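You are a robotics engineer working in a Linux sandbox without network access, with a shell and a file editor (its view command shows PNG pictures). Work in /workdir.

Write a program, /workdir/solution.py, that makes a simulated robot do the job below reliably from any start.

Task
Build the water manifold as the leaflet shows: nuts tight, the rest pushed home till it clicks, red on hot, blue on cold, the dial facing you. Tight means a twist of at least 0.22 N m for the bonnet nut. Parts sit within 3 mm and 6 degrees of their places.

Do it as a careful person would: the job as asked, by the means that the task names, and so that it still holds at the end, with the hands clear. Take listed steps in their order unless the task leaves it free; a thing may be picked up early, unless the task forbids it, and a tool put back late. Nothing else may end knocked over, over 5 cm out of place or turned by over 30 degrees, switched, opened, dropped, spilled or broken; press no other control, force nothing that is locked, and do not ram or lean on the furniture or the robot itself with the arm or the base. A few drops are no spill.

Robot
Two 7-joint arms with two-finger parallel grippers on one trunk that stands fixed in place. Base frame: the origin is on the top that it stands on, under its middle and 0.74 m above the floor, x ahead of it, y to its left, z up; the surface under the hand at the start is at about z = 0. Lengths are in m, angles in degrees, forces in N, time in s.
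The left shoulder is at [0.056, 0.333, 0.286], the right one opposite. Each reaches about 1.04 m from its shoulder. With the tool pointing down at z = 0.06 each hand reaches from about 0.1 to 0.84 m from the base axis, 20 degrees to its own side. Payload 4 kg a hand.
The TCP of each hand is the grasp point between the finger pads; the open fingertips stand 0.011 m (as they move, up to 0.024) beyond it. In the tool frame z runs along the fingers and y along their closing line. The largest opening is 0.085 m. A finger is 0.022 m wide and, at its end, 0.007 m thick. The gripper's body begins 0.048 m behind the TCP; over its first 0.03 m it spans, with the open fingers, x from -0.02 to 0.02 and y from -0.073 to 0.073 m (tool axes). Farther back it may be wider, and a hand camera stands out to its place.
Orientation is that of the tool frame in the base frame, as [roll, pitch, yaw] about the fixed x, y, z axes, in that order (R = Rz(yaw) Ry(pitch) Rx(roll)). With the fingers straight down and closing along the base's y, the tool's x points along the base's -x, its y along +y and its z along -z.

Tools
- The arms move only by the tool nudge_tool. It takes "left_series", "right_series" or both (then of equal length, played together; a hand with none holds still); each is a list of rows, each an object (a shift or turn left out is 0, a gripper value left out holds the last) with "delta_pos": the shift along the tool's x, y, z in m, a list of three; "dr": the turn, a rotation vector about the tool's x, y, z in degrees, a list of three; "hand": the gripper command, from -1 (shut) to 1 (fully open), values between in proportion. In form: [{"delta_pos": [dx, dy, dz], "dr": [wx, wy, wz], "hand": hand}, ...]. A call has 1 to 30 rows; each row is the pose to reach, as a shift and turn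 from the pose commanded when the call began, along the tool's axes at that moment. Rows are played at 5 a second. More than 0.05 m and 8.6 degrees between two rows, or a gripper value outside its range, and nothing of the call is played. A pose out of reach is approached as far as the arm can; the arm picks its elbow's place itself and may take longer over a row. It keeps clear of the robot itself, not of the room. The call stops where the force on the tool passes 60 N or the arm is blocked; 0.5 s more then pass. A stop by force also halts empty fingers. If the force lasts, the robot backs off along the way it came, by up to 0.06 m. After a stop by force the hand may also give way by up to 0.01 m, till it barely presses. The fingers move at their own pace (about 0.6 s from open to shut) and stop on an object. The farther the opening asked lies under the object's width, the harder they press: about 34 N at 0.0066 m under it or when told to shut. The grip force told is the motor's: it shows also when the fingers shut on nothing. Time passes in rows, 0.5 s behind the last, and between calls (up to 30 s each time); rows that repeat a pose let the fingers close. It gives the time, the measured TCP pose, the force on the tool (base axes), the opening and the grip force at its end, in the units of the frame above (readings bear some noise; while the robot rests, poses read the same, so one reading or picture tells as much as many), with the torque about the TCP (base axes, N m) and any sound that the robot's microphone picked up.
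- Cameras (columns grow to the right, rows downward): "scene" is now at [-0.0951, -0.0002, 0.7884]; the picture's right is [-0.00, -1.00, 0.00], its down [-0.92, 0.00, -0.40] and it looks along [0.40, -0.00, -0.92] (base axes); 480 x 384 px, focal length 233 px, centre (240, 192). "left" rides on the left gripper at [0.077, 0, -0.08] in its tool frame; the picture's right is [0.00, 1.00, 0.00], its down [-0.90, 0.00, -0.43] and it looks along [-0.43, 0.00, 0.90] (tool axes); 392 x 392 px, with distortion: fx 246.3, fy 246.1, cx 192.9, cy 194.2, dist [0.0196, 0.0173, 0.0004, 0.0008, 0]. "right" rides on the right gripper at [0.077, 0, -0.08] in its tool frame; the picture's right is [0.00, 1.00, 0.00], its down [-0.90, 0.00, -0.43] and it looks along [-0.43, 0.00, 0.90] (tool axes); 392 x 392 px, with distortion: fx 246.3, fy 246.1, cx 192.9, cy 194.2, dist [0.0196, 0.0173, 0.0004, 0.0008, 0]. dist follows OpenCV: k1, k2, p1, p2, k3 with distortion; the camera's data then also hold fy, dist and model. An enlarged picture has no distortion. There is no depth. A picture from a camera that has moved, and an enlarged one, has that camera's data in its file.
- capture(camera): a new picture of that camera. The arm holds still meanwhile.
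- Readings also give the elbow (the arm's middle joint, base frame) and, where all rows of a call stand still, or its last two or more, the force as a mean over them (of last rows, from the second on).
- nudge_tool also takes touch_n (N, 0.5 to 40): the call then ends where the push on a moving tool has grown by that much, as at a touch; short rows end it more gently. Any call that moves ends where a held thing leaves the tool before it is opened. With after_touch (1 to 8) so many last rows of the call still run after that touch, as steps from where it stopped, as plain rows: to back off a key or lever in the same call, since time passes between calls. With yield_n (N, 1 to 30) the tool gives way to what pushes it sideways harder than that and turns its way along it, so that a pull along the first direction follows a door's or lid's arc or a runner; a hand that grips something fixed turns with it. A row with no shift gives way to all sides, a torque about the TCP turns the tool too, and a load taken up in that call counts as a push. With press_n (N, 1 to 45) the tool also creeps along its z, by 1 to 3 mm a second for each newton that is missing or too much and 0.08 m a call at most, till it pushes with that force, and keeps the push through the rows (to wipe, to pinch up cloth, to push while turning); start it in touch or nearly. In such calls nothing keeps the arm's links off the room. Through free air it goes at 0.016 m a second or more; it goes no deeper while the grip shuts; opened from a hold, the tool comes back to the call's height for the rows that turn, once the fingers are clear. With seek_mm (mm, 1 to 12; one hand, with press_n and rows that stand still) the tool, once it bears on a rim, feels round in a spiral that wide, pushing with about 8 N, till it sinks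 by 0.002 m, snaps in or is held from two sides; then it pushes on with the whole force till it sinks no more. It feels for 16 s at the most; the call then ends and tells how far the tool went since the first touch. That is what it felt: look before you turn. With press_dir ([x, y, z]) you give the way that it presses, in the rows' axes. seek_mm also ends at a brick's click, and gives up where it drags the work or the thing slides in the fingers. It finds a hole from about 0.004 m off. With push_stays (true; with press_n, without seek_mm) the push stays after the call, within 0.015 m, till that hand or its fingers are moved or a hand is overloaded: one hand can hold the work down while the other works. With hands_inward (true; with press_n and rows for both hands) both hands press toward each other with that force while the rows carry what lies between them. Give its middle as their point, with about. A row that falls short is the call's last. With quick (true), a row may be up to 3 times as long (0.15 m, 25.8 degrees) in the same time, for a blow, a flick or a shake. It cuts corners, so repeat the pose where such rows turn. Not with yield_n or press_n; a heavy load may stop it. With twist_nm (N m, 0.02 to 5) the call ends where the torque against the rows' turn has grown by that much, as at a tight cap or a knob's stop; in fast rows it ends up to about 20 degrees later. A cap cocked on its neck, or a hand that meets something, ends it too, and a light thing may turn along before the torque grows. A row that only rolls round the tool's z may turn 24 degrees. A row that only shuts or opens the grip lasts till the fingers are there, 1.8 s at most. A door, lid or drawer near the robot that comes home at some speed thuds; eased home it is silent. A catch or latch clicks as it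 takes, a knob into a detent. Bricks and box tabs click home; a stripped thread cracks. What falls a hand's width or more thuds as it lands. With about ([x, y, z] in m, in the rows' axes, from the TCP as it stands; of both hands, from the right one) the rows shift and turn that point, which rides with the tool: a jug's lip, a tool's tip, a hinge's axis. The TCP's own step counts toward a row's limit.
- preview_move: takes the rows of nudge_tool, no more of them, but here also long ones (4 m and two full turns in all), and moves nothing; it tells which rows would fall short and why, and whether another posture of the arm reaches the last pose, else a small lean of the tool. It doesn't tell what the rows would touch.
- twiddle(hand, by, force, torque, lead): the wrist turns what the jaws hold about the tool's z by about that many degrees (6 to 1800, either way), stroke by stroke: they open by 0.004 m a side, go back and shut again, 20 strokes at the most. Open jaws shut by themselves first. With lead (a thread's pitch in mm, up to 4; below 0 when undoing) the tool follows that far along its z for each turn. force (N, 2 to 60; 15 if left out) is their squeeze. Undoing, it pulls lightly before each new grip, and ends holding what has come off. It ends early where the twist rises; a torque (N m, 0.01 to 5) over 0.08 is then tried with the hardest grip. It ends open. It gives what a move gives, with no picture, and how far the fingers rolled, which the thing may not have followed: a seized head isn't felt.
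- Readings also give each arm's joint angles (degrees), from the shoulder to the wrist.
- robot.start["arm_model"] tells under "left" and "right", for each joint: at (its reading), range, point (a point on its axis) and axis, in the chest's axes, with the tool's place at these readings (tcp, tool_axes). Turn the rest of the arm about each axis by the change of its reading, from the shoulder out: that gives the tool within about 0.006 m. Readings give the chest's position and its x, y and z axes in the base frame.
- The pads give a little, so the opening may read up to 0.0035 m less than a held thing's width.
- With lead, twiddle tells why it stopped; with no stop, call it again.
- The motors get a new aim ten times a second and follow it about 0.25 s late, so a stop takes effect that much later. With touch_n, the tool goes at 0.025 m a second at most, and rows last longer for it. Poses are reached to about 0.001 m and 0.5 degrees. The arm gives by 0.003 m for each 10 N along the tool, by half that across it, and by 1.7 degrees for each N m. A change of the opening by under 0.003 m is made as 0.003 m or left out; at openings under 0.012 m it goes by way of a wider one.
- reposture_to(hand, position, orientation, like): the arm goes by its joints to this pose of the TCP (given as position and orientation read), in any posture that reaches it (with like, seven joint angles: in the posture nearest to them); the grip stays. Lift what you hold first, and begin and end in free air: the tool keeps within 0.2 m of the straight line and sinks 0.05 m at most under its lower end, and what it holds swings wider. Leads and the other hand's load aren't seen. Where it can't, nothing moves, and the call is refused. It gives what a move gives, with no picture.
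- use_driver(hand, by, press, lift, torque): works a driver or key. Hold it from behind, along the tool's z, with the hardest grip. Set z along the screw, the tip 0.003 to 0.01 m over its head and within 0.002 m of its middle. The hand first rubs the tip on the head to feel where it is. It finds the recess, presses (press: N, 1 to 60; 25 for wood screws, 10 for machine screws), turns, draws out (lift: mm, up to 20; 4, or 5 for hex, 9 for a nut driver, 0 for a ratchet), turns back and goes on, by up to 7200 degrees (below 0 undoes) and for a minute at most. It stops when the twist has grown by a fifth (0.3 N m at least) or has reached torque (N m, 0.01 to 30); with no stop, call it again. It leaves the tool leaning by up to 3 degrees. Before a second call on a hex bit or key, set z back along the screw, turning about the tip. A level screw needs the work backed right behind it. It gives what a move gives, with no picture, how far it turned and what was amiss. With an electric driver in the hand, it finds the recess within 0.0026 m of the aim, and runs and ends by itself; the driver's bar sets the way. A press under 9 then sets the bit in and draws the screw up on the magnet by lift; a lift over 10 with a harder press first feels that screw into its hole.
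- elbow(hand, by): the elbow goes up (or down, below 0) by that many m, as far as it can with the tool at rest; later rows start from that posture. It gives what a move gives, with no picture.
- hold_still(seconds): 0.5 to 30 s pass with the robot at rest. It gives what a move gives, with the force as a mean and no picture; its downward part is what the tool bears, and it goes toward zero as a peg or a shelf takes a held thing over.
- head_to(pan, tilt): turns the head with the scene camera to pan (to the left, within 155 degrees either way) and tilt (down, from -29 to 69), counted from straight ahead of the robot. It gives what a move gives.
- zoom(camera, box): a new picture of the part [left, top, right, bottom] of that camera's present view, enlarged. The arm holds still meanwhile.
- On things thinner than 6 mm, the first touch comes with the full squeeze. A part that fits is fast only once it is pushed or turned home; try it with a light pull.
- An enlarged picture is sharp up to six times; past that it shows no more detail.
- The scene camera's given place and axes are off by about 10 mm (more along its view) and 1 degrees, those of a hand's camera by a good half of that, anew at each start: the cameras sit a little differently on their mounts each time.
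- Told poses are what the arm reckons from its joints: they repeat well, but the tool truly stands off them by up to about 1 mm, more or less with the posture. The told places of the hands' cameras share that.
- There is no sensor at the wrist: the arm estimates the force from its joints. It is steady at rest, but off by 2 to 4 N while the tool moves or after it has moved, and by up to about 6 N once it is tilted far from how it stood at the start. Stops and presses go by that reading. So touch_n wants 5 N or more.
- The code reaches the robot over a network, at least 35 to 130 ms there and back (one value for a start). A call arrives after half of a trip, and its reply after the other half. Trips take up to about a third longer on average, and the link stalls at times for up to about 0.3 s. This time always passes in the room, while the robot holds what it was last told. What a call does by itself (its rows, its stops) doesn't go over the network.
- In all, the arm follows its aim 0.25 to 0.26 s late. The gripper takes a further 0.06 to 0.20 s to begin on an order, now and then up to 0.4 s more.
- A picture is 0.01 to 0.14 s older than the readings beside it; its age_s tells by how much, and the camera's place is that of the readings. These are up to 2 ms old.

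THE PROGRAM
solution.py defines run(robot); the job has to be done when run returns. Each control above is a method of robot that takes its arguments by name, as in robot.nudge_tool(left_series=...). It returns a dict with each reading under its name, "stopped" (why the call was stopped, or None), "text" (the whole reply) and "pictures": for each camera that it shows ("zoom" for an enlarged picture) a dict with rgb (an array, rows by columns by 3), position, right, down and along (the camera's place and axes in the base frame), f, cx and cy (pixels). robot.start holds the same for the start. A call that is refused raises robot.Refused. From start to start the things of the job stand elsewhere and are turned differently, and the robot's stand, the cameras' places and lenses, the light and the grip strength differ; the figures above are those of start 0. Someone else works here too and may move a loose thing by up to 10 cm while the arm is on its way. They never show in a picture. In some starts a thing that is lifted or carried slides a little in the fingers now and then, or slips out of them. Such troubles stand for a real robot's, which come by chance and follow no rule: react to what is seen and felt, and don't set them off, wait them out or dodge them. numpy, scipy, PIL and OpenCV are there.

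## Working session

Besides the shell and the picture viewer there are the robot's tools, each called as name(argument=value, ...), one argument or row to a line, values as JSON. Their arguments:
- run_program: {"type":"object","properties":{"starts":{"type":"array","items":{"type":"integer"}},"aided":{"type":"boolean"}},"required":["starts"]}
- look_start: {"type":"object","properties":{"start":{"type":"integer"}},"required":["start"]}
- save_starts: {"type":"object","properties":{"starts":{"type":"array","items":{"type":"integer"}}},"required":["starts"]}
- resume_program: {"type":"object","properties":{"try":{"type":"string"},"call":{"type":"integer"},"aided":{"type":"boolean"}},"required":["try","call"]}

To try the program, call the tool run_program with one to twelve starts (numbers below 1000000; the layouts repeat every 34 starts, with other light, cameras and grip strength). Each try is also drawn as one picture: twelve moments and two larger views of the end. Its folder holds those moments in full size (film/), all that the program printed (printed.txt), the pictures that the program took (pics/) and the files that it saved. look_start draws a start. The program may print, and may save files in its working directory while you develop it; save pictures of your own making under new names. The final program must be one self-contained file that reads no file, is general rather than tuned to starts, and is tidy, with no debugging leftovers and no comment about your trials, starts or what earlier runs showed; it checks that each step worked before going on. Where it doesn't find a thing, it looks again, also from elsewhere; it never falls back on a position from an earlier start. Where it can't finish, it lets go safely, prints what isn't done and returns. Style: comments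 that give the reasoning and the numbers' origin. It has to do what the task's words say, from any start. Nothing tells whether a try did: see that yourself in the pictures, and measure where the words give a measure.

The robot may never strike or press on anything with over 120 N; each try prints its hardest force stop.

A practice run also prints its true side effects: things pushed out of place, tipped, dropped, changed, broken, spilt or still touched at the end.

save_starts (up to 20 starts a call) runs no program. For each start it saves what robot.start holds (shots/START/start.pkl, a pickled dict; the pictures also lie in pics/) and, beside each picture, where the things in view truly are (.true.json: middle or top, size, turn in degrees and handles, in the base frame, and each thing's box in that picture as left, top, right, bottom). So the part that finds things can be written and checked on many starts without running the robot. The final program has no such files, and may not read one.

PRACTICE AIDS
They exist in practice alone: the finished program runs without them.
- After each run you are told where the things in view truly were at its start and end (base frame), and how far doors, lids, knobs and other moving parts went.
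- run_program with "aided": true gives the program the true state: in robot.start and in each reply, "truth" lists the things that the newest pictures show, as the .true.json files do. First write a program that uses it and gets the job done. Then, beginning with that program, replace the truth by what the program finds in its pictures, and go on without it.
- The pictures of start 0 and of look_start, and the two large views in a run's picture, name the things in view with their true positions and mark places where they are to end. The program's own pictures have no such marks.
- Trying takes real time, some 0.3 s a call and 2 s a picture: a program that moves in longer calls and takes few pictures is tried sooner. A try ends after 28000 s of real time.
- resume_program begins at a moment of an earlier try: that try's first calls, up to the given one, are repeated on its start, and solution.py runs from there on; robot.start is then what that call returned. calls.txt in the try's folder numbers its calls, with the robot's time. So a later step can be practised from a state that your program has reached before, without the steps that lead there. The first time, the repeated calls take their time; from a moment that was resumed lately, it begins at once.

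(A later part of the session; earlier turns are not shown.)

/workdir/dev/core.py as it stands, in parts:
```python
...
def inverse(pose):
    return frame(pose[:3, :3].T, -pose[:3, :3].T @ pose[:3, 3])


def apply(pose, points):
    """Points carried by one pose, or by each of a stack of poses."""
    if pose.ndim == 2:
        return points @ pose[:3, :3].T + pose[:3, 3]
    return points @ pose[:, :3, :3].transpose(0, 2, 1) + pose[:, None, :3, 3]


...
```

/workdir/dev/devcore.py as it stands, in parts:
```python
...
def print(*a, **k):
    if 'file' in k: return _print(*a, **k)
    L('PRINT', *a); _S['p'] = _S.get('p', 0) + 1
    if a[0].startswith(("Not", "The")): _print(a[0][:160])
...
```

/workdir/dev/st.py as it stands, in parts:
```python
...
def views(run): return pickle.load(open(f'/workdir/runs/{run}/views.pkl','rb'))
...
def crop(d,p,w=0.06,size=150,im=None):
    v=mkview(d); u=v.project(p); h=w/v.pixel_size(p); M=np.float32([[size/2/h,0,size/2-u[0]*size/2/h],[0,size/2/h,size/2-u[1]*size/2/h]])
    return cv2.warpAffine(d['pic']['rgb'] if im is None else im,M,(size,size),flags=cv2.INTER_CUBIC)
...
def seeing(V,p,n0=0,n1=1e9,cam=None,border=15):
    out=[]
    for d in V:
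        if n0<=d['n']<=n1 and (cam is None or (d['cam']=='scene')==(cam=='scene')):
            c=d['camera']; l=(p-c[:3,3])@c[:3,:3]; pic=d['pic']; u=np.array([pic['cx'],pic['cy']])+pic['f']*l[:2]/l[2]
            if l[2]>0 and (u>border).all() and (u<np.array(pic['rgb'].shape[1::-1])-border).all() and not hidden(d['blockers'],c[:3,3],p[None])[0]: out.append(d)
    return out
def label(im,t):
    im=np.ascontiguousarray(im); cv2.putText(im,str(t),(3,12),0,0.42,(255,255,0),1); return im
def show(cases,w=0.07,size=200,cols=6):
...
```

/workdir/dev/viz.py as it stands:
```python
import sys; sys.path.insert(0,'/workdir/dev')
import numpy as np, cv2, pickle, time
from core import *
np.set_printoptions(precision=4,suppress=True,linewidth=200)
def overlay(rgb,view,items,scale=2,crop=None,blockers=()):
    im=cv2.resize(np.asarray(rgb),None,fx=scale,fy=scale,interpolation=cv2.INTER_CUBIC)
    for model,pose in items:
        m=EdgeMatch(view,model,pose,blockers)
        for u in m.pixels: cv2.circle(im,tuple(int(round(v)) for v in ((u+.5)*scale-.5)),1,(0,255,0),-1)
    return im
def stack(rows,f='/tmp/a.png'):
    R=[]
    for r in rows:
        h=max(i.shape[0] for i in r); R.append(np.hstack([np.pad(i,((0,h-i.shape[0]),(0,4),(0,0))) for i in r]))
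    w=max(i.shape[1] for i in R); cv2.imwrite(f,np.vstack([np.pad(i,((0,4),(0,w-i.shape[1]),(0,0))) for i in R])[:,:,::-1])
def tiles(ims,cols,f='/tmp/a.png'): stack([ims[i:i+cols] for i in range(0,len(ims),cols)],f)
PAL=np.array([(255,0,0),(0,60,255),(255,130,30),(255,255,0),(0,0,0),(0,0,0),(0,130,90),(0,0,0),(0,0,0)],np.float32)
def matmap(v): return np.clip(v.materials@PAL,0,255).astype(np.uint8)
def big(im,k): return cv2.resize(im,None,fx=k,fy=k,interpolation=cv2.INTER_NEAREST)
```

```bash
cd /workdir && cat dev/py; cat dev/scan.sh; ls dev runs/030_start107 | head -80
```

```text
#!/bin/bash
cd /workdir; { echo "import sys; sys.path.insert(0,'/workdir/dev'); from st import *"; cat; } > /tmp/_s.py; python /tmp/_s.py "$@"
#!/bin/bash
for r in "$@"; do echo "== $r  PH $(grep -c 'press_home <' $r/log.txt) PD $(grep -c 'put_down fn' $r/log.txt) offers $(grep -c ' offer <' $r/log.txt) REF $(grep -c REFUSED $r/log.txt) snaps $(grep -c 'heard: snap' $r/log.txt) nuts $(grep -h 'fingers rolled' $r/log.txt | sed 's/.*fingers rolled: //' | cut -d. -f1 | tr '\n' ' ') $(grep -h 'heard' $r/log.txt | sed 's/.*heard: //; s/ stopped.*//' | grep -v '^snap$' | tr '\n' ' ')"; grep -n -E "PRINT" $r/log.txt | grep -v -E "is built|dial is 0" | cut -c1-150 | head -12; done
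dev:
ba.py
base.py
build.sh
cal0.pkl
clicks.py
collect.py
core.py
devcore.py
drops.py
ed.py
evalfind.py
extra.pkl
holds.py
holds2.py
holds3.py
log.py
mkworld.py
offplan.py
offsim.py
ortho.py
py
recal.py
refine.py
refkind.py
routecases.py
scan.sh
show.py
showrec.py
st.py
stress.py
sweep.py
tile.py
viz.py
why.py

runs/030_start107:
calls.txt
film
film.png
log.txt
pics
printed.txt
solution.py
state_0042_adv.pk
state_0053_adv.pk
state_0053_fail.pk
state_0054_adv.pk
state_0057_adv.pk
state_0074_adv.pk
state_0075_adv.pk
state_0092_adv.pk
state_0093_adv.pk
state_0098_adv.pk
state_0120_adv.pk
state_0136_adv.pk
state_0162_adv.pk
state_0182_adv.pk
state_0198_adv.pk
state_0228_adv.pk
state_0245_adv.pk
state_0271_adv.pk
state_0303_adv.pk
state_0320_adv.pk
state_0334_adv.pk
state_0368_adv.pk
state_0387_adv.pk
state_0434_adv.pk
state_0457_adv.pk
state_0496_adv.pk
state_0558_adv.pk
state_0581_adv.pk
state_0594_adv.pk
state_0609_adv.pk
state_0622_adv.pk
state_0644_adv.pk
state_0768_adv.pk
state_0823_adv.pk
state_0836_adv.pk
state_0841_adv.pk
```

```bash
cd /workdir && cat dev/st.py; sed -n 1,400p runs/030_start107/log.txt | awk '$1>=42 && $1<=140' | cut -c1-210 | head -150
```

```text
import sys,glob; sys.path.insert(0,'/workdir/dev')
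import devcore
from devcore import *
from devcore import _undump,_S,_d
from builtins import print
class Fake: Refused=Exception
def state(run,n,tag='*',log=False):
    F=_undump(sorted(glob.glob(f'/workdir/runs/{run}/state_{n:04d}_{tag}.pk'))[-1],Fake()); _S['F']=F
    if not log: devcore.L=lambda *a:0
    return F
D_=_d
def views(run): return pickle.load(open(f'/workdir/runs/{run}/views.pkl','rb'))
def mkview(d): return View(d['pic'],d['camera'],d['cast'],d['blockers'])
def explain(F,arm,goal,joints,load,top=12):
    room=F.room; solids=room.obstacles(arm)
    print('from',arm.joints,_d(arm.pose),'to',joints,_d(goal))
    for i,route in enumerate(room.routes(arm,(arm.pose,arm.joints),(goal,joints))):
        if i>=top: break
        P,T=map(np.concatenate,zip(*(room.stretch(arm,a,b) for a,b in zip(route,route[1:]))))
        h=room.hand_room(T,arm.gap,solids,load); a=room.arm_room(arm,P)
        print(i,len(route),f'hand {h.min()*1000:.0f} at {T[h.argmin(),:3,3]*1000} ends {h[[0,-1]]*1000} arm {a.min()*1000:.0f} at {T[a.argmin(),:3,3]*1000} ends {a[[0,-1]]*1000}')
from viz import tiles,matmap
def crop(d,p,w=0.06,size=150,im=None):
    v=mkview(d); u=v.project(p); h=w/v.pixel_size(p); M=np.float32([[size/2/h,0,size/2-u[0]*size/2/h],[0,size/2/h,size/2-u[1]*size/2/h]])
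    return cv2.warpAffine(d['pic']['rgb'] if im is None else im,M,(size,size),flags=cv2.INTER_CUBIC)
def parts(d): return [Part(KINDS[k],p,r,s) for k,p,r,s in d['loose']]+[Part(KINDS[k],p) for k,p in d['fitted']]
def seeing(V,p,n0=0,n1=1e9,cam=None,border=15):
    out=[]
    for d in V:
        if n0<=d['n']<=n1 and (cam is None or (d['cam']=='scene')==(cam=='scene')):
            c=d['camera']; l=(p-c[:3,3])@c[:3,:3]; pic=d['pic']; u=np.array([pic['cx'],pic['cy']])+pic['f']*l[:2]/l[2]
            if l[2]>0 and (u>border).all() and (u<np.array(pic['rgb'].shape[1::-1])-border).all() and not hidden(d['blockers'],c[:3,3],p[None])[0]: out.append(d)
    return out
def label(im,t):
    im=np.ascontiguousarray(im); cv2.putText(im,str(t),(3,12),0,0.42,(255,255,0),1); return im
def show(cases,w=0.07,size=200,cols=6):
    ims=[]; C={}
    for run,p,n0,n1,*k in cases:
        if run not in C: C[run]=views(run)
        p=np.array(p,float)
        p=apply(inverse(C[run]['bench'][0]),p) if abs(p).max()<2 else p*MM
        S=seeing(C[run]['views'],p,n0,n1,'scene')[:1]+sorted(seeing(C[run]['views'],p,n0,n1,'hand'),key=lambda d:-unit(d['camera'][:3,3]-p)[2]/max(0.25,norm(d['camera'][:3,3]-p)))[:k[0] if k else 1]
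        ims+=[label(crop(d,p,w,size),f"{run[9:]} {d['n']} {d['cam'][0]}") for d in S]
    tiles(ims,cols)
def overlay(d,ps,colour=(0,255,0),im=None):
    im=d['pic']['rgb'].copy() if im is None else im; v=mkview(d)
    for q in ps:
        for u in v.project(apply(q.pose,q.kind.edges(apply(inverse(q.pose),v.eye))[0])): cv2.circle(im,tuple(map(int,u)),0,colour,-1)
    return im
  42    124   168        . view left look_closer
  42    124   171      =look_closer  missing []
  42    124   171    =take_stock  missing []
  42    124   176  =make_room False 
  42    124   176  take_stock (valve cartridge, valve cartridge, valve cartridge, valve cartridge)
  42    124   176  =take_stock  missing []
  42    124   176  next_move (<cartridge@135>, <cartridge@68>, <cartridge@-68>, <cartridge@-135>)
  42    124   177  =next_move (Plan(0.0 left <valve cartridge upright [ 63.1 279.9  26. ] s0.71> w14 tilt 0/0), <cartridge@135>) 
  42    124   177  pick Plan(0.0 left <valve cartridge upright [ 63.1 279.9  26. ] s0.71> w14 tilt 0/0)
  42    124   177    travel left [[ 63.1 279.9 124.5] z[0.0, 0.0, -1.0]] arr(7,) arr(0, 3)
  44    132   179    still_there left <valve cartridge upright [ 63.1 279.9  26. ] s0.71>
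  45    132   179      . view left still_there
  45    132   180    =still_there True 
  46    134   181    . nudge l n3  p[ 63.7 279.3 125. ] gap 29.6 f[ 0.8  0.5 -0.8]
  47    139   182    . nudge l n17 {'touch_n': 8} p[ 63.5 280.4  54. ] gap 29.6 f[0.8 0.1 0.2]
  48    140   182    . nudge l n2  p[ 63.6 280.4  54.2] gap 13.7 f[1.1 0.3 0.5]
  48    140   182    hold_at_rest Plan(0.0 left <valve cartridge upright [ 63.4 280.2  26. ] s0.71> w14 tilt 0/0)
  49    140   183      . view left hold_at_rest
  49    140   183      judge settle valve cartridge moved [-0.1  0.1  0. ] turned [0. 0. 0.] score 0.71 seen 0.84
  49    140   183    =hold_at_rest Held([[ 0.2  0.1 54.2] z[-0.0, 0.0, -1.0]] n45 True) 
  50    142   184    . nudge l n6  p[ 63.2 280.5 137. ] gap 13.7 f[ 1.1  1.2 -1.2]
  50    142   184  =pick True 
  50    142   184  put_in <cartridge@135>
  50    142   184    offer <cartridge@135> (0, 0)
  50    142   184      carry fn 0.035 [   0.    0. 1000.]
  50    142   184        travel left [[ -0.2 134.6 151.2] z[0.0, -0.0, -1.0]] arr(7,) arr(96, 3)
  51    154   191          DROP valve cartridge [  6.9 144.1 121.9]
  52    156   192          . nudge l n5  p[  6.6 144.  150. ] gap 22.8 f[ 1.1  1.2 -1.5]
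  53    157   192          . nudge l n2  p[  6.6 144.1 150. ] gap 8.7 f[ 1.2  1.1 -1.5]
  53    157   192        !travel: stress drop
  53    157   192      !carry: stress drop
  53    157   192    !offer: stress drop
  53    157   192  !put_in: stress drop
  53    157   192  PRINT Setback: stress drop.
  53    157   192  fill <cartridge@135>
  53    157   192  PRINT Setback: a valve cartridge slipped out of the fingers.
  53    157   192  confirm <cartridge@135>
  53    157   192    seen_in left <cartridge@135>
  54    157   193      . view left seen_in
  54    157   193      judge seen_in valve cartridge moved [-0.6  0.4  0.1] turned [0. 0. 0.] score 0.59 seen 0.57
  54    157   193    =seen_in [[ -0.6 135.1  62.1] z[0.0, 0.0, 1.0]] 
  54    157   193  =confirm [[ -0.6 135.1  62.1] z[0.0, 0.0, 1.0]] 
  54    157   193  take_stock (valve cartridge, valve cartridge, valve cartridge)
  54    157   193  =take_stock  missing []
  54    157   193  next_move (<cartridge@68>, <cartridge@-68>, <cartridge@-135>)
  54    157   193  =next_move (Plan(0.0 left <valve cartridge upright [ 72.8 -44.6  26. ] s0.62> w14 tilt 0/0), <cartridge@68>) 
  54    157   193  pick Plan(0.0 left <valve cartridge upright [ 72.8 -44.6  26. ] s0.62> w14 tilt 0/0)
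  54    157   193    travel left [[ 72.8 -44.6 124.5] z[0.0, 0.0, -1.0]] arr(7,) arr(0, 3)
  56    170   199    . nudge l n2  p[ 72.6 -44.8 124.2] gap 18.6 f[ 0.8  1.1 -0.2]
  56    170   199    still_there left <valve cartridge upright [ 72.8 -44.6  26. ] s0.62>
  57    170   200      . view left still_there
  57    170   202    =still_there False 
  57    170   202  =pick False 
  57    170   202  take_stock (valve cartridge, valve cartridge, valve cartridge)
  57    170   202    survey
  57    170   202      travel left [[ -15.7  284.2 1151. ] z[0.85, -0.0, 0.53]] arr(7,)
  59    176   204      . view scene survey
  59    176   209    =survey  missing []
  59    176   209  =take_stock  missing []
  59    176   209  next_move (<cartridge@68>, <cartridge@-68>, <cartridge@-135>)
  59    176   210  =next_move (Plan(0.5 left <valve cartridge upright [-277.8  -91.3   26. ] s0.70> w14 tilt 15/15), <cartridge@-68>) 
  59    176   210  pick Plan(0.5 left <valve cartridge upright [-277.8  -91.3   26. ] s0.70> w14 tilt 15/15)
  59    176   210    travel left [[-267.7 -108.7  122. ] z[-0.13, 0.22, -0.97]] arr(7,) arr(0, 3)
  61    187   214    still_there left <valve cartridge upright [-277.8  -91.3   26. ] s0.70>
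  62    187   214      . view left still_there
  62    187   214    =still_there True 
  63    189   215    . nudge l n3  p[-267.9 -108.7  122. ] gap 29.6 f[ 0.5  0.4 -1.5]
  64    193   216    . nudge l n16 {'touch_n': 8} p[-276.6  -93.6   54.5] gap 29.6 f[ 2.  -0.6  0.2]
  65    194   217    . nudge l n2  p[-276.7  -93.9   54.5] gap 14.1 f[ 1.6 -0.6 -0. ]
  65    194   217    hold_at_rest Plan(0.5 left <valve cartridge upright [-277.9  -91.5   26. ] s0.69> w14 tilt 15/15)
  66    194   218      . view left hold_at_rest
  66    194   218      judge settle valve cartridge moved [-0.4 -0.4  0. ] turned [0. 0. 0.] score 0.63 seen 0.95
  66    194   218    =hold_at_rest Held([[11.4  0.7 53.3] z[-0.25, -0.0, -0.97]] n53 True) 
  67    196   219    . nudge l n6  p[-267.5 -108.3  134.6] gap 14.1 f[ 1.   0.4 -1.6]
  67    196   219  =pick True 
  67    196   219  put_in <cartridge@-68>
  67    196   219    offer <cartridge@-68> (0, 0)
  67    196   219      carry fn 0.035 [   0.    0. 1000.]
  67    196   219        travel left [[ -2.5 -67.2 151.5] z[0.23, -0.11, -0.97]] arr(7,) arr(96, 3)
  69    206   224        measure_hold
  70    206   224          . view left measure_hold
  70    206   224          like moved [-0.  0. -0.] turned 0.0 score 0.92
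  70    206   224          like moved [-0.   0.  -0.6] turned 0.8 score 0.92
  70    206   224          like moved [ 0.2 -0.1 -0.9] turned 1.2 score 0.92
  70    206   224        =measure_hold view 
  70    206   224      =carry ([[  0.  -67.9  62. ] z[0.0, 0.0, 1.0]], view) 
  70    206   224      local_shift view list44
  70    206   224      =local_shift [ 0.3 -0.4 -0.2] 
  71    208   225      . nudge l n5 {'touch_n': 8} p[ -2.3 -67.4 142.1] gap 13.7 f[ 0.6  1.6 -0.5]
  72    213   228      . nudge l n21 {'touch_n': 10} p[ -1.8 -67.1 116.4] gap 13.7 f[0.2 1.8 2.5]
  72    213   228    =offer True 
  72    213   228    fill <cartridge@-68>
  72    213   228    let_go
  73    214   228      . nudge l n2  p[ -1.8 -68.1 114.7] gap 22.8 f[0.1 0.7 0.2]
  74    217   229      . nudge l n8  p[-18.4 -59.4 182.4] gap 22.8 f[-0.3  1.  -1.5]
  74    217   229  confirm <cartridge@-68>
  74    217   229    seen_in left <cartridge@-68>
  75    217   230      . view left seen_in
  75    217   230      judge seen_in valve cartridge moved [-0.2 -0.6  0. ] turned [0. 0. 0.] score 0.85 seen 0.73
  75    217   230    =seen_in [[ -0.2 -68.5  62. ] z[0.0, 0.0, 1.0]] 
  75    217   230  =confirm [[ -0.2 -68.5  62. ] z[0.0, 0.0, 1.0]] 
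  75    217   230  take_stock (valve cartridge, valve cartridge)
  75    217   230  =take_stock  missing []
  75    217   230  next_move (<cartridge@68>, <cartridge@-135>)
  75    217   231  =next_move (Plan(0.0 right <valve cartridge upright [  66.8 -211.4   26. ] s0.69> w14 tilt 0/0), <cartridge@-135>) 
  75    217   231  pick Plan(0.0 right <valve cartridge upright [  66.8 -211.4   26. ] s0.69> w14 tilt 0/0)
  75    217   231    travel left [[ -15.7  284.2 1151. ] z[0.85, -0.0, 0.53]] arr(7,)
  77    223   233    travel right [[  66.8 -211.4  124.5] z[0.0, 0.0, -1.0]] arr(7,) arr(0, 3)
  79    229   235    still_there right <valve cartridge upright [  66.8 -211.4   26. ] s0.69>
  80    229   235      . view right still_there
  80    229   236    =still_there True 
  81    232   237    . nudge r n3  p[  67.4 -211.7  124.7] gap 30.4 f[-1.6  1.4  0.1]
  82    236   238    . nudge r n17 {'touch_n': 8} p[  67.2 -211.7   54. ] gap 30.4 f[-0.8  0.5 -1. ]
  83    237   239    . nudge r n2  p[  67.3 -211.7   54. ] gap 14.1 f[-1.4  0.6  1.6]
  83    237   239    hold_at_rest Plan(0.0 right <valve cartridge upright [  67.3 -211.8   26. ] s0.70> w14 tilt 0/0)
  84    237   239      . view right hold_at_rest
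  84    237   239      judge settle valve cartridge moved [ 0.3 -0.7  0. ] turned [0. 0. 0.] score 0.74 seen 0.88
  84    237   239    =hold_at_rest Held([[ 1.2  0.2 54. ] z[-0.01, -0.0, -1.0]] n44 True) 
  85    239   240    . nudge r n6  p[  67.4 -211.6  137. ] gap 14.1 f[-1.6  0.5  0.2]
  85    239   240  =pick True 
  85    239   240  put_in <cartridge@-135>
  85    239   240    offer <cartridge@-135> (0, 0)
  85    239   240      carry fn 0.035 [   0.    0. 1000.]
  85    239   240        travel right [[   0.9 -135.   151. ] z[0.01, -0.0, -1.0]] arr(7,) arr(96, 3)
  87    252   247        measure_hold
  88    252   248          . view right measure_hold
  88    252   248          like moved [ 0. -0.  0.] turned 0.0 score 0.93
  88    252   248          like moved [ 0.1 -0.   0.5] turned 0.5 score 0.94
  88    252   248          like moved [ 0.4 -0.1 -0.1] turned 0.9 score 0.94
  88    252   248        =measure_hold view 
  88    252   248      =carry ([[   0.  -134.7   62. ] z[0.0, 0.0, 1.0]], view) 
  88    252   248      local_shift view list44
  88    252   248      =local_shift [-0.3 -0.4 -0.3] 
  89    254   249      . nudge r n5 {'touch_n': 8} p[   0.7 -135.6  141.5] gap 14.1 f[-0.6  1.  -0.1]
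  90    259   252      . nudge r n21 {'touch_n': 10} p[   0.7 -134.7  116. ] gap 14.1 f[-1.6 -0.5  4.2]
  90    259   252    =offer True 
  90    259   252    fill <cartridge@-135>
  90    259   252    let_go
  91    260   253      . nudge r n2  p[   0.7 -134.8  116. ] gap 22.4 f[-0.6 -0.2 -0.8]
  92    262   253      . nudge r n8  p[   0.7 -135.4  184.4] gap 22.4 f[-0.2  1.  -0.5]
  92    262   253  confirm <cartridge@-135>
  92    262   253    seen_in right <cartridge@-135>
  93    262   254      . view right seen_in
  93    262   254      judge seen_in valve cartridge moved [-0.2 -0.6 -0. ] turned [0. 0. 0.] score 0.89 seen 0.74
  93    262   254    =seen_in [[  -0.2 -135.3   62. ] z[0.0, 0.0, 1.0]] 
  93    262   254  =confirm [[  -0.2 -135.3   62. ] z[0.0, 0.0, 1.0]] 
  93    262   254  take_stock (valve cartridge)
  93    262   254  =take_stock  missing []
  93    262   254  next_move (<cartridge@68>)
  93    262   255  =next_move (Plan(0.1 left <valve cartridge lying [112.5 -44.8  10. ] s0.65> w14 tilt 0/0), None) 
```

```bash
cd /workdir && dev/py <<'E'
V=views('030_start107'); B=V['bench'][0]
print(apply(inverse(B),np.array([0.447,0.001,0.078])))
ims=[]
for d in V['views']:
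    if d['n'] in (54,57): ims.append(label(cv2.resize(d['pic']['rgb'],(450,450)),d['n']))
p=np.array([0.0728,-0.0446,0.04])
S=seeing(V['views'],p,0,140)
print([(d['n'],d['cam']) for d in S])
tiles(ims,2)
import shutil; shutil.copy('/tmp/a.png','/tmp/b.png')
tiles([label(crop(d,p,0.16,200),f"{d['n']} {d['cam'][0]}") for d in S][:24],6)
E
```

```text
[ 0.0718 -0.0443  0.0779]
[(1, 'scene'), (2, 'scene'), (6, 'scene'), (7, 'scene'), (12, 'left'), (14, 'left'), (16, 'left'), (18, 'left'), (23, 'right'), (25, 'right'), (27, 'right'), (29, 'right'), (31, 'right'), (34, 'scene'), (57, 'left'), (59, 'scene'), (70, 'left'), (75, 'left'), (80, 'right'), (88, 'right'), (93, 'right'), (98, 'left'), (101, 'scene'), (110, 'right'), (115, 'left'), (117, 'left'), (120, 'left'), (122, 'scene'), (130, 'left'), (132, 'left'), (134, 'left'), (136, 'left'), (139, 'scene')]
```

View /tmp/a.png

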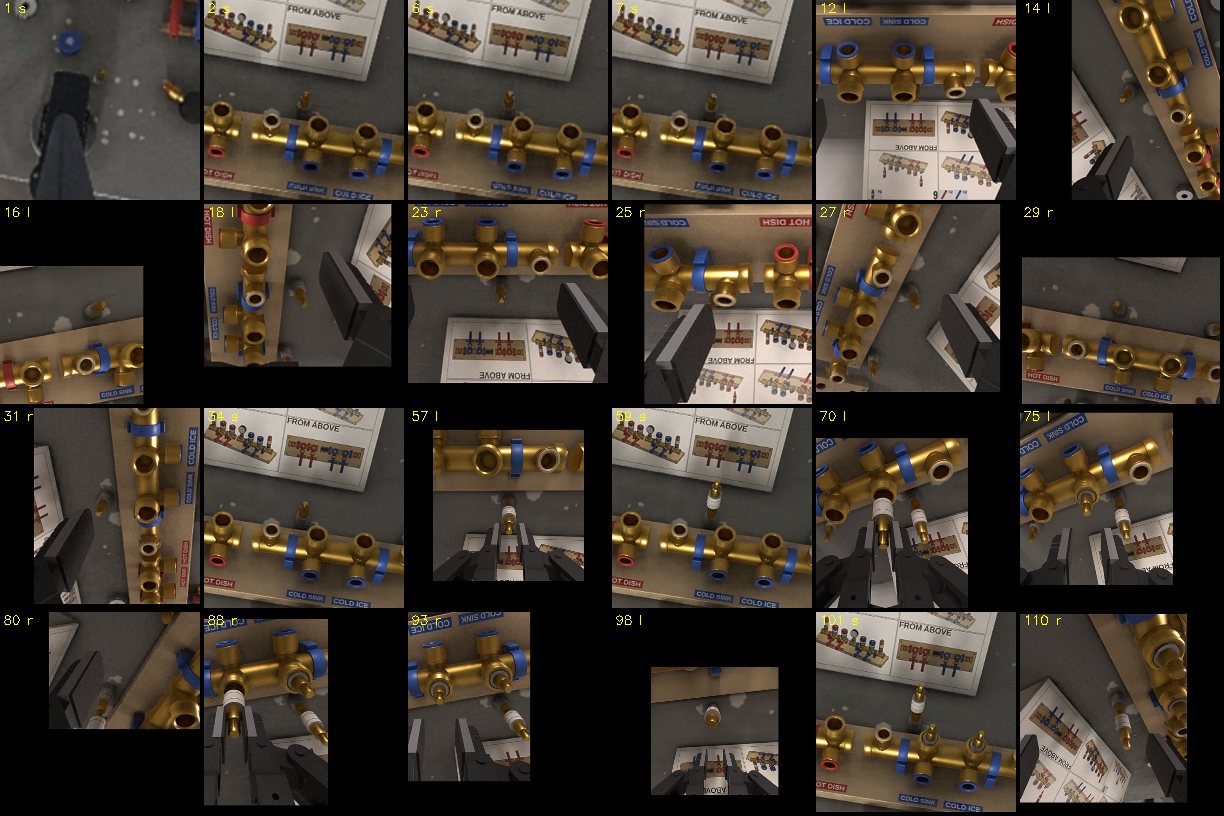

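View /tmp/b.png

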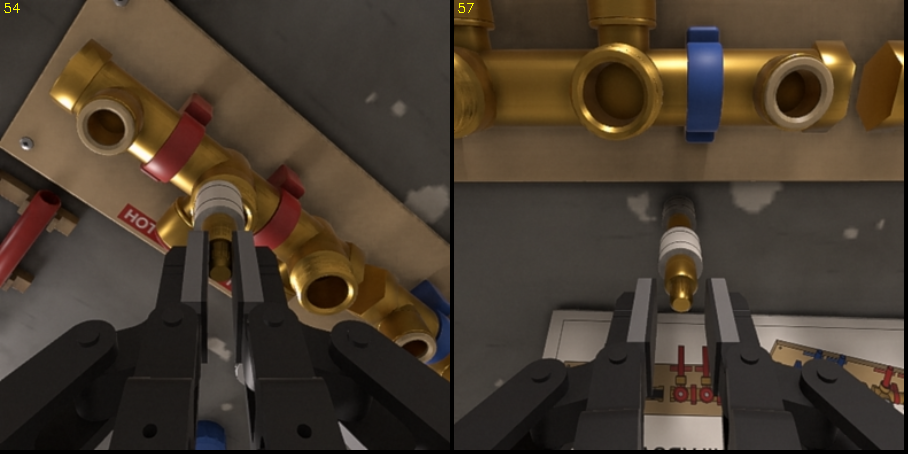

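```bash
cd /workdir && for r in runs/02[4-9]_*; do [ -f $r/log.txt ] || continue; grep -q DROP $r/log.txt && continue; grep -n -B7 "PRINT Setback: a .* slipped out" $r/log.txt | grep -E "stopped|nudge|PRINT|heard" | tail -4 | cut -c1-220 | sed "s#^#${r:5} #"; done | head -70
```

```text
027_start6 311- 155    469   288    !offer: the right arm was stopped: stopped (right hand): the held thing left the tool; the commanded pose is now the measured one
027_start6 312- 155    469   288  !put_in: the right arm was stopped: stopped (right hand): the held thing left the tool; the commanded pose is now the measured one
027_start6 313- 155    469   288  PRINT Setback: the right arm was stopped: stopped (right hand): the held thing left the tool; the commanded pose is now the measured one.
027_start6 314: 155    469   288  PRINT Setback: a bonnet nut slipped out of the fingers.
027_start8 211: 111    291   199  PRINT Setback: a valve cartridge slipped out of the fingers.
027_start8 840- 397   1354   785    . nudge r n2  p[-219.6  -82.9   34.6] gap 26.0 f[0.8 1.9 1.1]
027_start8 845- 399   1355   786    . nudge r n6  p[-222.   -59.1   82.5] gap 0.0 f[0.5 1.9 0.1] stopped in row 4 (right hand): the held thing left the tool; the commanded pose is now the measured one
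027_start8 847: 399   1355   786  PRINT Setback: a hammer arrester slipped out of the fingers.
029_start71 361- 165    618   429    !offer: the left arm was stopped: stopped (left hand): the held thing left the tool; the commanded pose is now the measured one
029_start71 362- 165    618   429  !put_in: the left arm was stopped: stopped (left hand): the held thing left the tool; the commanded pose is now the measured one
029_start71 363- 165    618   429  PRINT Setback: the left arm was stopped: stopped (left hand): the held thing left the tool; the commanded pose is now the measured one.
029_start71 364: 165    618   429  PRINT Setback: a bonnet nut slipped out of the fingers.
029_start74 300- 148    459   340    . nudge r n2  p[-323.9  140.8   27.3] gap 37.2 f[-1.3 -0.8  0.5]
029_start74 305- 150    461   341    . nudge r n6  p[-314.6  124.5  107.3] gap 0.0 f[-2.2 -1.1  1. ] stopped in row 6 (right hand): the held thing left the tool; the commanded pose is now the measured one
029_start74 307: 150    461   341  PRINT Setback: a bonnet nut slipped out of the fingers.
029_start75 984- 442   1465   839    !offer: the left arm was stopped: stopped (left hand): the held thing left the tool; the commanded pose is now the measured one
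029_start75 985- 442   1465   839  !put_in: the left arm was stopped: stopped (left hand): the held thing left the tool; the commanded pose is now the measured one
029_start75 986- 442   1465   839  PRINT Setback: the left arm was stopped: stopped (left hand): the held thing left the tool; the commanded pose is now the measured one.
029_start75 987: 442   1465   839  PRINT Setback: a hammer arrester slipped out of the fingers.
```

```bash
cd /workdir && awk '$1>=516 && $1<=530' runs/030_start116/log.txt | cut -c1-200 | head -60; echo; awk '$1>=1622 && $1<=1660' runs/030_start107/log.txt | cut -c1-200 | head -90
```

```text
 516   1596   964    . nudge r n2  p[  99.8 -150.7   27.3] gap 25.6 f[3.2 0.9 0.6]
 516   1596   964    hold_at_rest Plan(6.0 right <hammer arrester lying [  92.6 -155.8   13. ] s0.82> w26 tilt 0/90)
 517   1596   964      . view right hold_at_rest
 517   1596   964      judge settle hammer arrester moved [-0.1  0.4  0. ] turned [ 0.4  0.  -0. ] score 0.56 seen 0.96
 517   1596   964    =hold_at_rest Held([[-39.4  -0.3  14.2] z[1.0, 0.01, 0.0]] n52 True) 
 518   1598   966    . nudge r n6  p[  98.8 -151.7  108.7] gap 25.6 f[ 0.1 -0.2 -2.8]
 518   1598   966  =pick True 
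 518   1598   966  put_in <arrester@-200>
 518   1598   966    offer <arrester@-200> (0, 0)
 518   1598   966      carry fn 0.028 [   0.    0. 1000.]
 518   1598   966        travel right [[  -7.2 -211.9  131. ] z[0.5, 0.86, 0.0]] arr(7,) arr(223, 3)
 521   1607   972          DROP hammer arrester [  -0.2 -199.3  139.9]
 522   1609   972          . nudge r n5  p[  -7.4 -211.7  131.3] gap 34.6 f[ 0.   3.8 -5.1]
 523   1610   973          . nudge r n2  p[  -7.4 -211.7  131.3] gap 25.2 f[ 0.1  3.9 -4.7]
 523   1610   973        !travel: stress drop
 523   1610   973      !carry: stress drop
 523   1610   973    !offer: stress drop
 523   1610   973  !put_in: stress drop
 523   1610   973  PRINT Setback: stress drop.
 523   1610   973  put_down fn
 523   1610   973    carry fn 0.07 [   0.    0. 1000.]
 523   1610   973      travel right [[ 167.5 -295.7   97.3] z[-0.0, 0.0, -1.0]] arr(7,) arr(223, 3)
 524   1612   975        . repos r n0  p[  -8.9 -199.7  132.8] gap 27.7 f[-4.9  2.8 -3.7] stopped (right hand): the arm was blocked; the commanded pose is now the measured one
 524   1612   975      !travel: the right arm was stopped: stopped (right hand): the arm was blocked; the commanded pose is now the measured one
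 524   1612   975    !carry: the right arm was stopped: stopped (right hand): the arm was blocked; the commanded pose is now the measured one
 524   1612   975  !put_down: the right arm was stopped: stopped (right hand): the arm was blocked; the commanded pose is now the measured one
 524   1612   975  PRINT Setback: the right arm was stopped: stopped (right hand): the arm was blocked; the commanded pose is now the measured one.
 524   1612   975  put_down fn
 524   1612   975    carry fn 0.07 [   0.    0. 1000.]
 524   1612   975      travel right [[ 164.3 -307.5   97.3] z[0.0, 0.0, -1.0]] arr(7,) arr(223, 3)
 525   1617   978        . repos r n0  p[  17.4 -224.4  131. ] gap 0.0 f[ 0.2  0.9 -0.6] stopped (right hand): the held thing left the tool; the commanded pose is now the measured one
 525   1617   978      !travel: the right arm was stopped: stopped (right hand): the held thing left the tool; the commanded pose is now the measured one
 525   1617   978    !carry: the right arm was stopped: stopped (right hand): the held thing left the tool; the commanded pose is now the measured one
 525   1617   978  !put_down: the right arm was stopped: stopped (right hand): the held thing left the tool; the commanded pose is now the measured one
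 525   1617   978  PRINT Setback: the right arm was stopped: stopped (right hand): the held thing left the tool; the commanded pose is now the measured one.
 525   1617   978  PRINT Setback: a hammer arrester slipped out of the fingers.
 525   1617   978  take_stock (hammer arrester)
 525   1617   978    survey
 525   1617   978      travel right [[ -16.  -225.2 1150.9] z[0.85, -0.0, 0.53]] arr(7,)
 528   1622   980      . view scene survey
 529   1622   991      . view scene survey
 530   1622   993      . view scene survey

1622   5729  4201    . nudge l n2  p[-233.4 -180.8   25.6] gap 50.2 f[ 3.7 -0.2 -0.2]
1622   5729  4201    hold_at_rest Plan(3.3 left <pressure gauge face down [-260.5 -180.6   11. ] s0.71> w50 tilt 45/45)
1623   5729  4201      . view left hold_at_rest
1623   5729  4202      judge settle pressure gauge moved [-0.4  0.1  0. ] turned [-0.2  0.   0. ] score 0.74 seen 1.00
1623   5729  4202    =hold_at_rest Held([[39.6  0.2 60.5] z[-0.7, 0.0, -0.71]] n66 True) 
1624   5731  4203    . nudge l n6  p[-182.6 -179.9   86.2] gap 50.2 f[ 2.1 -0.6 -1.8]
1624   5731  4203  =pick True 
1624   5731  4203  put_in <gauge@-3>
1624   5731  4203    offer <gauge@-3> (0, 0)
1624   5731  4203      carry fn 0.028 [   0.    0. 1000.]
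1624   5731  4203        travel left [[ 14.6  -2.6 162.5] z[-0.7, -0.0, -0.71]] arr(7,) arr(145, 3)
1626   5742  4209          DROP pressure gauge [ -0.1  -3.1 135.2]
1627   5744  4210          . nudge l n5  p[ 14.4  -2.8 162.6] gap 58.1 f[ 1.4 -0.9 -0.8]
1628   5746  4211          . nudge l n2  p[ 16.   -2.8 174.4] gap 0.0 f[ 2.4  2.1 23.2] heard: snap
1628   5746  4211        !travel: stress drop
1628   5746  4211      !carry: stress drop
1628   5746  4211    !offer: stress drop
1628   5746  4211  !put_in: stress drop
1628   5746  4211  PRINT Setback: stress drop.
1628   5746  4211  fill <gauge@-3>
1628   5746  4211  PRINT Setback: a pressure gauge slipped out of the fingers.
1628   5746  4211  confirm <gauge@-3>
1628   5746  4211    seen_in left <gauge@-3>
1629   5746  4212      . view left seen_in
1629   5746  4212      judge seen_in pressure gauge moved [-0.4 -0.3 -2. ] turned [ 0.   0.  -0.3] score 0.86 seen 0.83
1629   5746  4212    =seen_in [[-0.4 -3.2 63.1] z[0.0, 0.0, 1.0]] 
1629   5746  4212  =confirm [[-0.4 -3.2 63.1] z[0.0, 0.0, 1.0]] 
1629   5746  4212  seat_gauge <gauge@-3>
1629   5746  4212    go_above arr(2, 4, 4) 0.045 <pressure gauge leaning [  0.  -3. 107.] s1.00>
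1629   5746  4212      travel left [[ -15.7  284.2 1151. ] z[0.85, -0.0, 0.53]] arr(7,)
1630   5748  4213        . repos l n0  p[ 43.   -4.2 174.9] gap 0.0 f[ 3.1 -0.6 -0.1] stopped (left hand): the held thing left the tool; the commanded pose is now the measured one
1630   5748  4213      !travel: the left arm was stopped: stopped (left hand): the held thing left the tool; the commanded pose is now the measured one
1630   5748  4213    !go_above: the left arm was stopped: stopped (left hand): the held thing left the tool; the commanded pose is now the measured one
1630   5748  4213  !seat_gauge: the left arm was stopped: stopped (left hand): the held thing left the tool; the commanded pose is now the measured one
1630   5748  4213  PRINT Setback: the left arm was stopped: stopped (left hand): the held thing left the tool; the commanded pose is now the measured one.
1630   5748  4213  confirm <gauge@-3>
1630   5748  4213    seen_in left <gauge@-3>
1631   5748  4213      . view left seen_in
1631   5748  4213      judge seen_in pressure gauge moved [-0.5 -0.5 -2.3] turned [ 0.   0.  -0.4] score 0.85 seen 0.75
1631   5748  4213    =seen_in [[-0.5 -3.5 62.8] z[0.0, 0.0, 1.0]] 
1631   5748  4213  =confirm [[-0.5 -3.5 62.8] z[0.0, 0.0, 1.0]] 
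1631   5748  4213  seat_gauge <gauge@-3>
1631   5748  4213    go_above arr(2, 4, 4) 0.045 <pressure gauge leaning [  0.  -3. 107.] s1.00>
1631   5748  4213      travel left [[ -15.7  284.2 1151. ] z[0.85, -0.0, 0.53]] arr(7,)
1634   5755  4216      travel right [[  0.   -3.  204.6] z[0.0, 0.0, -1.0]] arr(7,) arr(0, 3)
1636   5761  4218      . nudge r n2  p[  0.1  -3.  204.8] gap 44.8 f[-3.8  1.6 -0.6]
1636   5761  4218    =go_above (right, [[  0.   -3.  134.6] z[0.0, 0.0, -1.0]]) 
1637   5765  4219    . nudge r n17 {'touch_n': 8} p[ -0.1  -3.1 134.2] gap 44.8 f[-2.6  2.5  0.6]
1638   5767  4220    . nudge r n2  p[  0.   -3.  134.4] gap 22.0 f[-2.3  2.5  0.8]
1638   5767  4220    push right <gauge@-3>
1639   5770  4221      . nudge r n15 {'touch_n': 20} p[  0.   -3.  134.4] gap 22.0 f[-2.7  2.4  1.1] stopped in row 11 (right hand)
1640   5771  4222    . nudge r n2  p[  0.   -3.1 134.3] gap 45.2 f[-2.7  2.5  0.6]
1641   5773  4223    . nudge r n8  p[  0.1  -2.8 204.2] gap 45.2 f[-5.5  1.8 -1.3]
1641   5773  4223    confirm <gauge@-3>
1641   5773  4223      seen_in right <gauge@-3>
1642   5773  4223        . view right seen_in
1642   5773  4223        judge seen_in pressure gauge moved [ 0.  -0.1 -1.9] turned [ 0.   0.  -0.3] score 0.86 seen 0.99
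1642   5773  4223      =seen_in [[ 0.  -3.1 63.2] z[0.0, 0.0, 1.0]] 
1642   5773  4223    =confirm [[ 0.  -3.1 63.2] z[0.0, 0.0, 1.0]] 
1642   5773  4223    PRINT The dial is 0.3 degrees from facing the front.
1642   5773  4223    press_home <gauge@-3>
1642   5773  4223      go_above arr(24, 4, 4) 0 <pressure gauge leaning [  0.  -3. 107.] s1.00>
1642   5773  4223        travel right [[  0.   -3.  252.1] z[0.0, 0.0, -1.0]] arr(7,) arr(0, 3)
1644   5776  4224        . nudge r n2  p[ -0.4  -2.8 252. ] gap 0.0 f[-3.   2.3 -1.5]
1644   5776  4224      =go_above (right, [[  0.   -3.  182.1] z[0.0, 0.0, -1.0]]) 
1645   5780  4226      . nudge r n16 {'touch_n': 8} p[ -0.1  -3.2 182.3] gap 0.0 f[-4.5  2.1  1.7]
1646   5784  4227      . nudge r n15 {'touch_n': 8} p[  0.5  -3.1 174.2] gap 0.0 f[-4.6 -0.9  7.2]
1647   5786  4229      . nudge r n10 {'press_n': 38} p[  0.6  -3.  174. ] gap 0.0 f[-10.5  -8.5  37.2]
1648   5790  4231      . nudge r n14 {'press_n': 38} p[  0.7  -2.9 174. ] gap 0.0 f[-11.2  -7.6  37.2]
1649   5793  4232      . nudge r n14 {'press_n': 38} p[  0.6  -2.9 174. ] gap 0.0 f[-7.4 -8.  39.1]
1650   5795  4233      . nudge r n5  p[ -1.4  -2.6 191.9] gap 0.0 f[-2.   1.2 -1.8]
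1651   5797  4234      . nudge r n6  p[ -1.3  -3.2 261.7] gap 0.0 f[-2.8  1.4 -1.4]
1651   5797  4234    !press_home: the pressure gauge at y = -3 mm did not click
1651   5797  4234  !seat_gauge: the pressure gauge at y = -3 mm did not click
1651   5797  4234  PRINT Setback: the pressure gauge at y = -3 mm did not click.
1651   5797  4234  confirm <gauge@-3>
1651   5797  4234    seen_in right <gauge@-3>
1652   5797  4235      . view right seen_in
1652   5797  4235      judge seen_in pressure gauge moved [-0.1 -0.2 -2.1] turned [ 0.   0.  -0.8] score 0.85 seen 1.00
1652   5797  4235    =seen_in [[-0.1 -3.1 63. ] z[0.0, 0.0, 1.0]] 
1652   5797  4235  =confirm [[-0.1 -3.1 63. ] z[0.0, 0.0, 1.0]] 
1652   5797  4235  seat_gauge <gauge@-3>
1652   5797  4235    go_above arr(2, 4, 4) 0.045 <pressure gauge leaning [  0.  -3. 107.] s1.00>
1652   5797  4235      travel right [[  0.   -3.  204.6] z[0.0, 0.0, -1.0]] arr(7,) arr(0, 3)
1654   5800  4236      . nudge r n2  p[ -0.1  -3.  204.3] gap 45.6 f[-3.4  1.1  0. ]
1654   5800  4236    =go_above (right, [[  0.   -3.  134.6] z[0.0, 0.0, -1.0]]) 
1655   5804  4237    . nudge r n16 {'touch_n': 8} p[  0.1  -3.3 134.7] gap 45.6 f[-3.5  2.5 -1.6]
1656   5805  4238    . nudge r n2  p[  0.3  -3.2 134.9] gap 22.0 f[-3.4  2.6 -1.4]
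1656   5805  4238    push right <gauge@-3>
1657   5808  4240      . nudge r n15 {'touch_n': 20} p[  0.3  -3.2 134.9] gap 22.0 f[-3.7  2.5 -0.9] stopped in row 12 (right hand)
```

```bash
cd /workdir && grep -E "DROP|PRINT|=next_move|LOST|Drag" runs/030_start103/log.txt | grep -v "stress drop" | awk '$1<=480' | cut -c1-190 | head -70; dev/py <<'E'
V=views('030_start103'); B=V['bench'][0]
for p in ([0.29,-0.061,0.041],[0.402,0.009,0.01],[0.36,-0.218,0.066]): print(apply(inverse(B),np.array(p))*1000)
show([('030_start103',[0.29,-0.061,0.041],136,213,3),('030_start103',[0.29,-0.061,0.041],215,400,3),('030_start103',[0.402,0.009,0.01],70,400,5),('030_start103',[0.36,-0.218,0.066],1106,1400,3)],w=0.12)
E
```

```text
  62    193   241  =next_move (Plan(0.0 left <valve cartridge upright [136.  279.9  26. ] s0.83> w14 tilt 0/0), <cartridge@135>) 
  70    230   258          DROP valve cartridge [ 47.5 170.1 118.1]
  72    233   260  PRINT Setback: a valve cartridge slipped out of the fingers.
 109    336   334  =next_move (Plan(0.0 left <valve cartridge upright [-93.5  32.8  26. ] s0.85> w14 tilt 0/0), <cartridge@135>) 
 128    395   363  =next_move (Plan(0.0 left <valve cartridge upright [-154.8   17.5   26. ] s0.79> w14 tilt 0/0), <cartridge@68>) 
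 136    425   376          DROP valve cartridge [-50.5  44.3 118.7]
 138    429   378  PRINT Setback: a valve cartridge slipped out of the fingers.
 146    453   389  PRINT Setback: the valve cartridge at y = 68 mm has not stayed in its seat.
 189    580   456  =next_move (Plan(0.2 right <valve cartridge upright [  59.3 -186.2   26. ] s0.70> w14 tilt 0/0), <cartridge@-68>) 
 208    634   480  =next_move (Drag(left <valve cartridge lying [-31.7  43.8  28. ] s0.51> way [-26.  15.   0.] tool [[-41.   33.1  64. ] z[-0.13, -0.22, -0.97]]), None) 
 208    634   480  drag Drag(left <valve cartridge lying [-31.7  43.8  28. ] s0.51> way [-26.  15.   0.] tool [[-41.   33.1  64. ] z[-0.13, -0.22, -0.97]])
 214    647   494  PRINT Setback: no way was found to fetch the valve cartridge at y = 68 mm.
 214    647   501  PRINT Setback: no way was found to fetch the valve cartridge at y = 68 mm.
 214    647   507  PRINT Setback: no way was found to fetch the valve cartridge at y = 68 mm.
 214    647   513  PRINT Setback: no way was found to fetch the valve cartridge at y = 68 mm.
 214    647   516  PRINT Setback: no way was found to fetch the valve cartridge at y = 68 mm.
 214    647   519  PRINT Setback: no way was found to fetch the valve cartridge at y = 68 mm.
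 214    647   523  PRINT Setback: no way was found to fetch the valve cartridge at y = 68 mm.
 214    647   528  PRINT Setback: no way was found to fetch the valve cartridge at y = 68 mm.
 214    647   533  PRINT Setback: no way was found to fetch the valve cartridge at y = 68 mm.
 214    647   538  PRINT Setback: no way was found to fetch the valve cartridge at y = 68 mm.
 214    647   543  PRINT Setback: no way was found to fetch the valve cartridge at y = 68 mm.
 214    647   550  PRINT Setback: no way was found to fetch the valve cartridge at y = 68 mm.
 214    647   555  PRINT Setback: no way was found to fetch the valve cartridge at y = 68 mm.
 214    647   559  PRINT Setback: no way was found to fetch the valve cartridge at y = 68 mm.
 214    647   565  PRINT Setback: no way was found to fetch the valve cartridge at y = 68 mm.
 214    647   570  PRINT Setback: no way was found to fetch the valve cartridge at y = 68 mm.
 214    647   576  PRINT Setback: no way was found to fetch the valve cartridge at y = 68 mm.
 214    647   587  PRINT Setback: no way was found to fetch the valve cartridge at y = 68 mm.
 214    647   594  PRINT Setback: no way was found to fetch the valve cartridge at y = 68 mm.
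 214    647   603  PRINT Setback: no way was found to fetch the valve cartridge at y = 68 mm.
 214    647   609  PRINT Setback: no way was found to fetch the valve cartridge at y = 68 mm.
 214    647   616  PRINT Setback: no way was found to fetch the valve cartridge at y = 68 mm.
 214    647   620  PRINT Setback: no way was found to fetch the valve cartridge at y = 68 mm.
 214    647   624  PRINT Setback: no way was found to fetch the valve cartridge at y = 68 mm.
 214    647   629  PRINT Setback: no way was found to fetch the valve cartridge at y = 68 mm.
 214    647   632  PRINT Setback: no way was found to fetch the valve cartridge at y = 68 mm.
 214    647   632  LOST ['the valve cartridge at y = 68 mm', 'the valve cartridge at y = -135 mm'] ['valve cartridge']
 214    647   632  =next_move (Plan(0.3 right <bonnet nut upright [  2.1 269.5   7.5] s0.96> w38 tilt 0/0), <nut@135>) 
 227    704   653          DROP bonnet nut [  3.6 226.6 130.1]
 229    708   655  PRINT Setback: a bonnet nut slipped out of the fingers.
 231    712   659  =next_move (Plan(0.7 right <bonnet nut upright [-17.  360.2  26.5] s0.79> w38 tilt 0/0), <nut@135>) 
 243    744   675          DROP bonnet nut [  1.5 171.6 142.3]
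 245    748   676  PRINT Setback: a bonnet nut slipped out of the fingers.
 260    817   771  =next_move (Plan(0.3 left <bonnet nut upright [ 71.  192.6   7.5] s0.94> w38 tilt 0/0), <nut@-68>) 
 280    962   853  =next_move (Plan(0.3 left <bonnet nut upright [-116.5 -114.3    7.5] s0.87> w38 tilt 0/0), <nut@135>) 
 301   1102   946  =next_move (Plan(0.2 left <red valve wheel upright [-147.3   77.8    9.5] s0.88> w40 tilt 0/0), <wheel@135>) 
 310   1125   959          DROP red valve wheel [ -9.7 129.8 138.1]
 312   1128   960  PRINT Setback: a red valve wheel slipped out of the fingers.
 320   1146   969  PRINT Setback: the red valve wheel at y = 135 mm has not stayed in its seat.
 378   1310  1098  =next_move (Plan(0.6 left <red valve wheel upright [-289.5  -64.5    9.5] s0.89> w40 tilt 15/15), <wheel@135>) 
 391   1340  1112          DROP red valve wheel [-12.6 123.2 140.7]
 393   1343  1114  PRINT Setback: a red valve wheel slipped out of the fingers.
 401   1362  1123  PRINT Setback: the red valve wheel at y = 135 mm has not stayed in its seat.
 465   1533  1229  =next_move (Plan(1.3 right <red valve wheel upright [-214.7  133.     9.5] s0.88> w40 tilt 30/30), <wheel@135>) 
[-35.0604  43.8529  41.1511]
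[ 77.0789 113.5762  10.0315]
[  34.5684 -113.3355   66.004 ]
```

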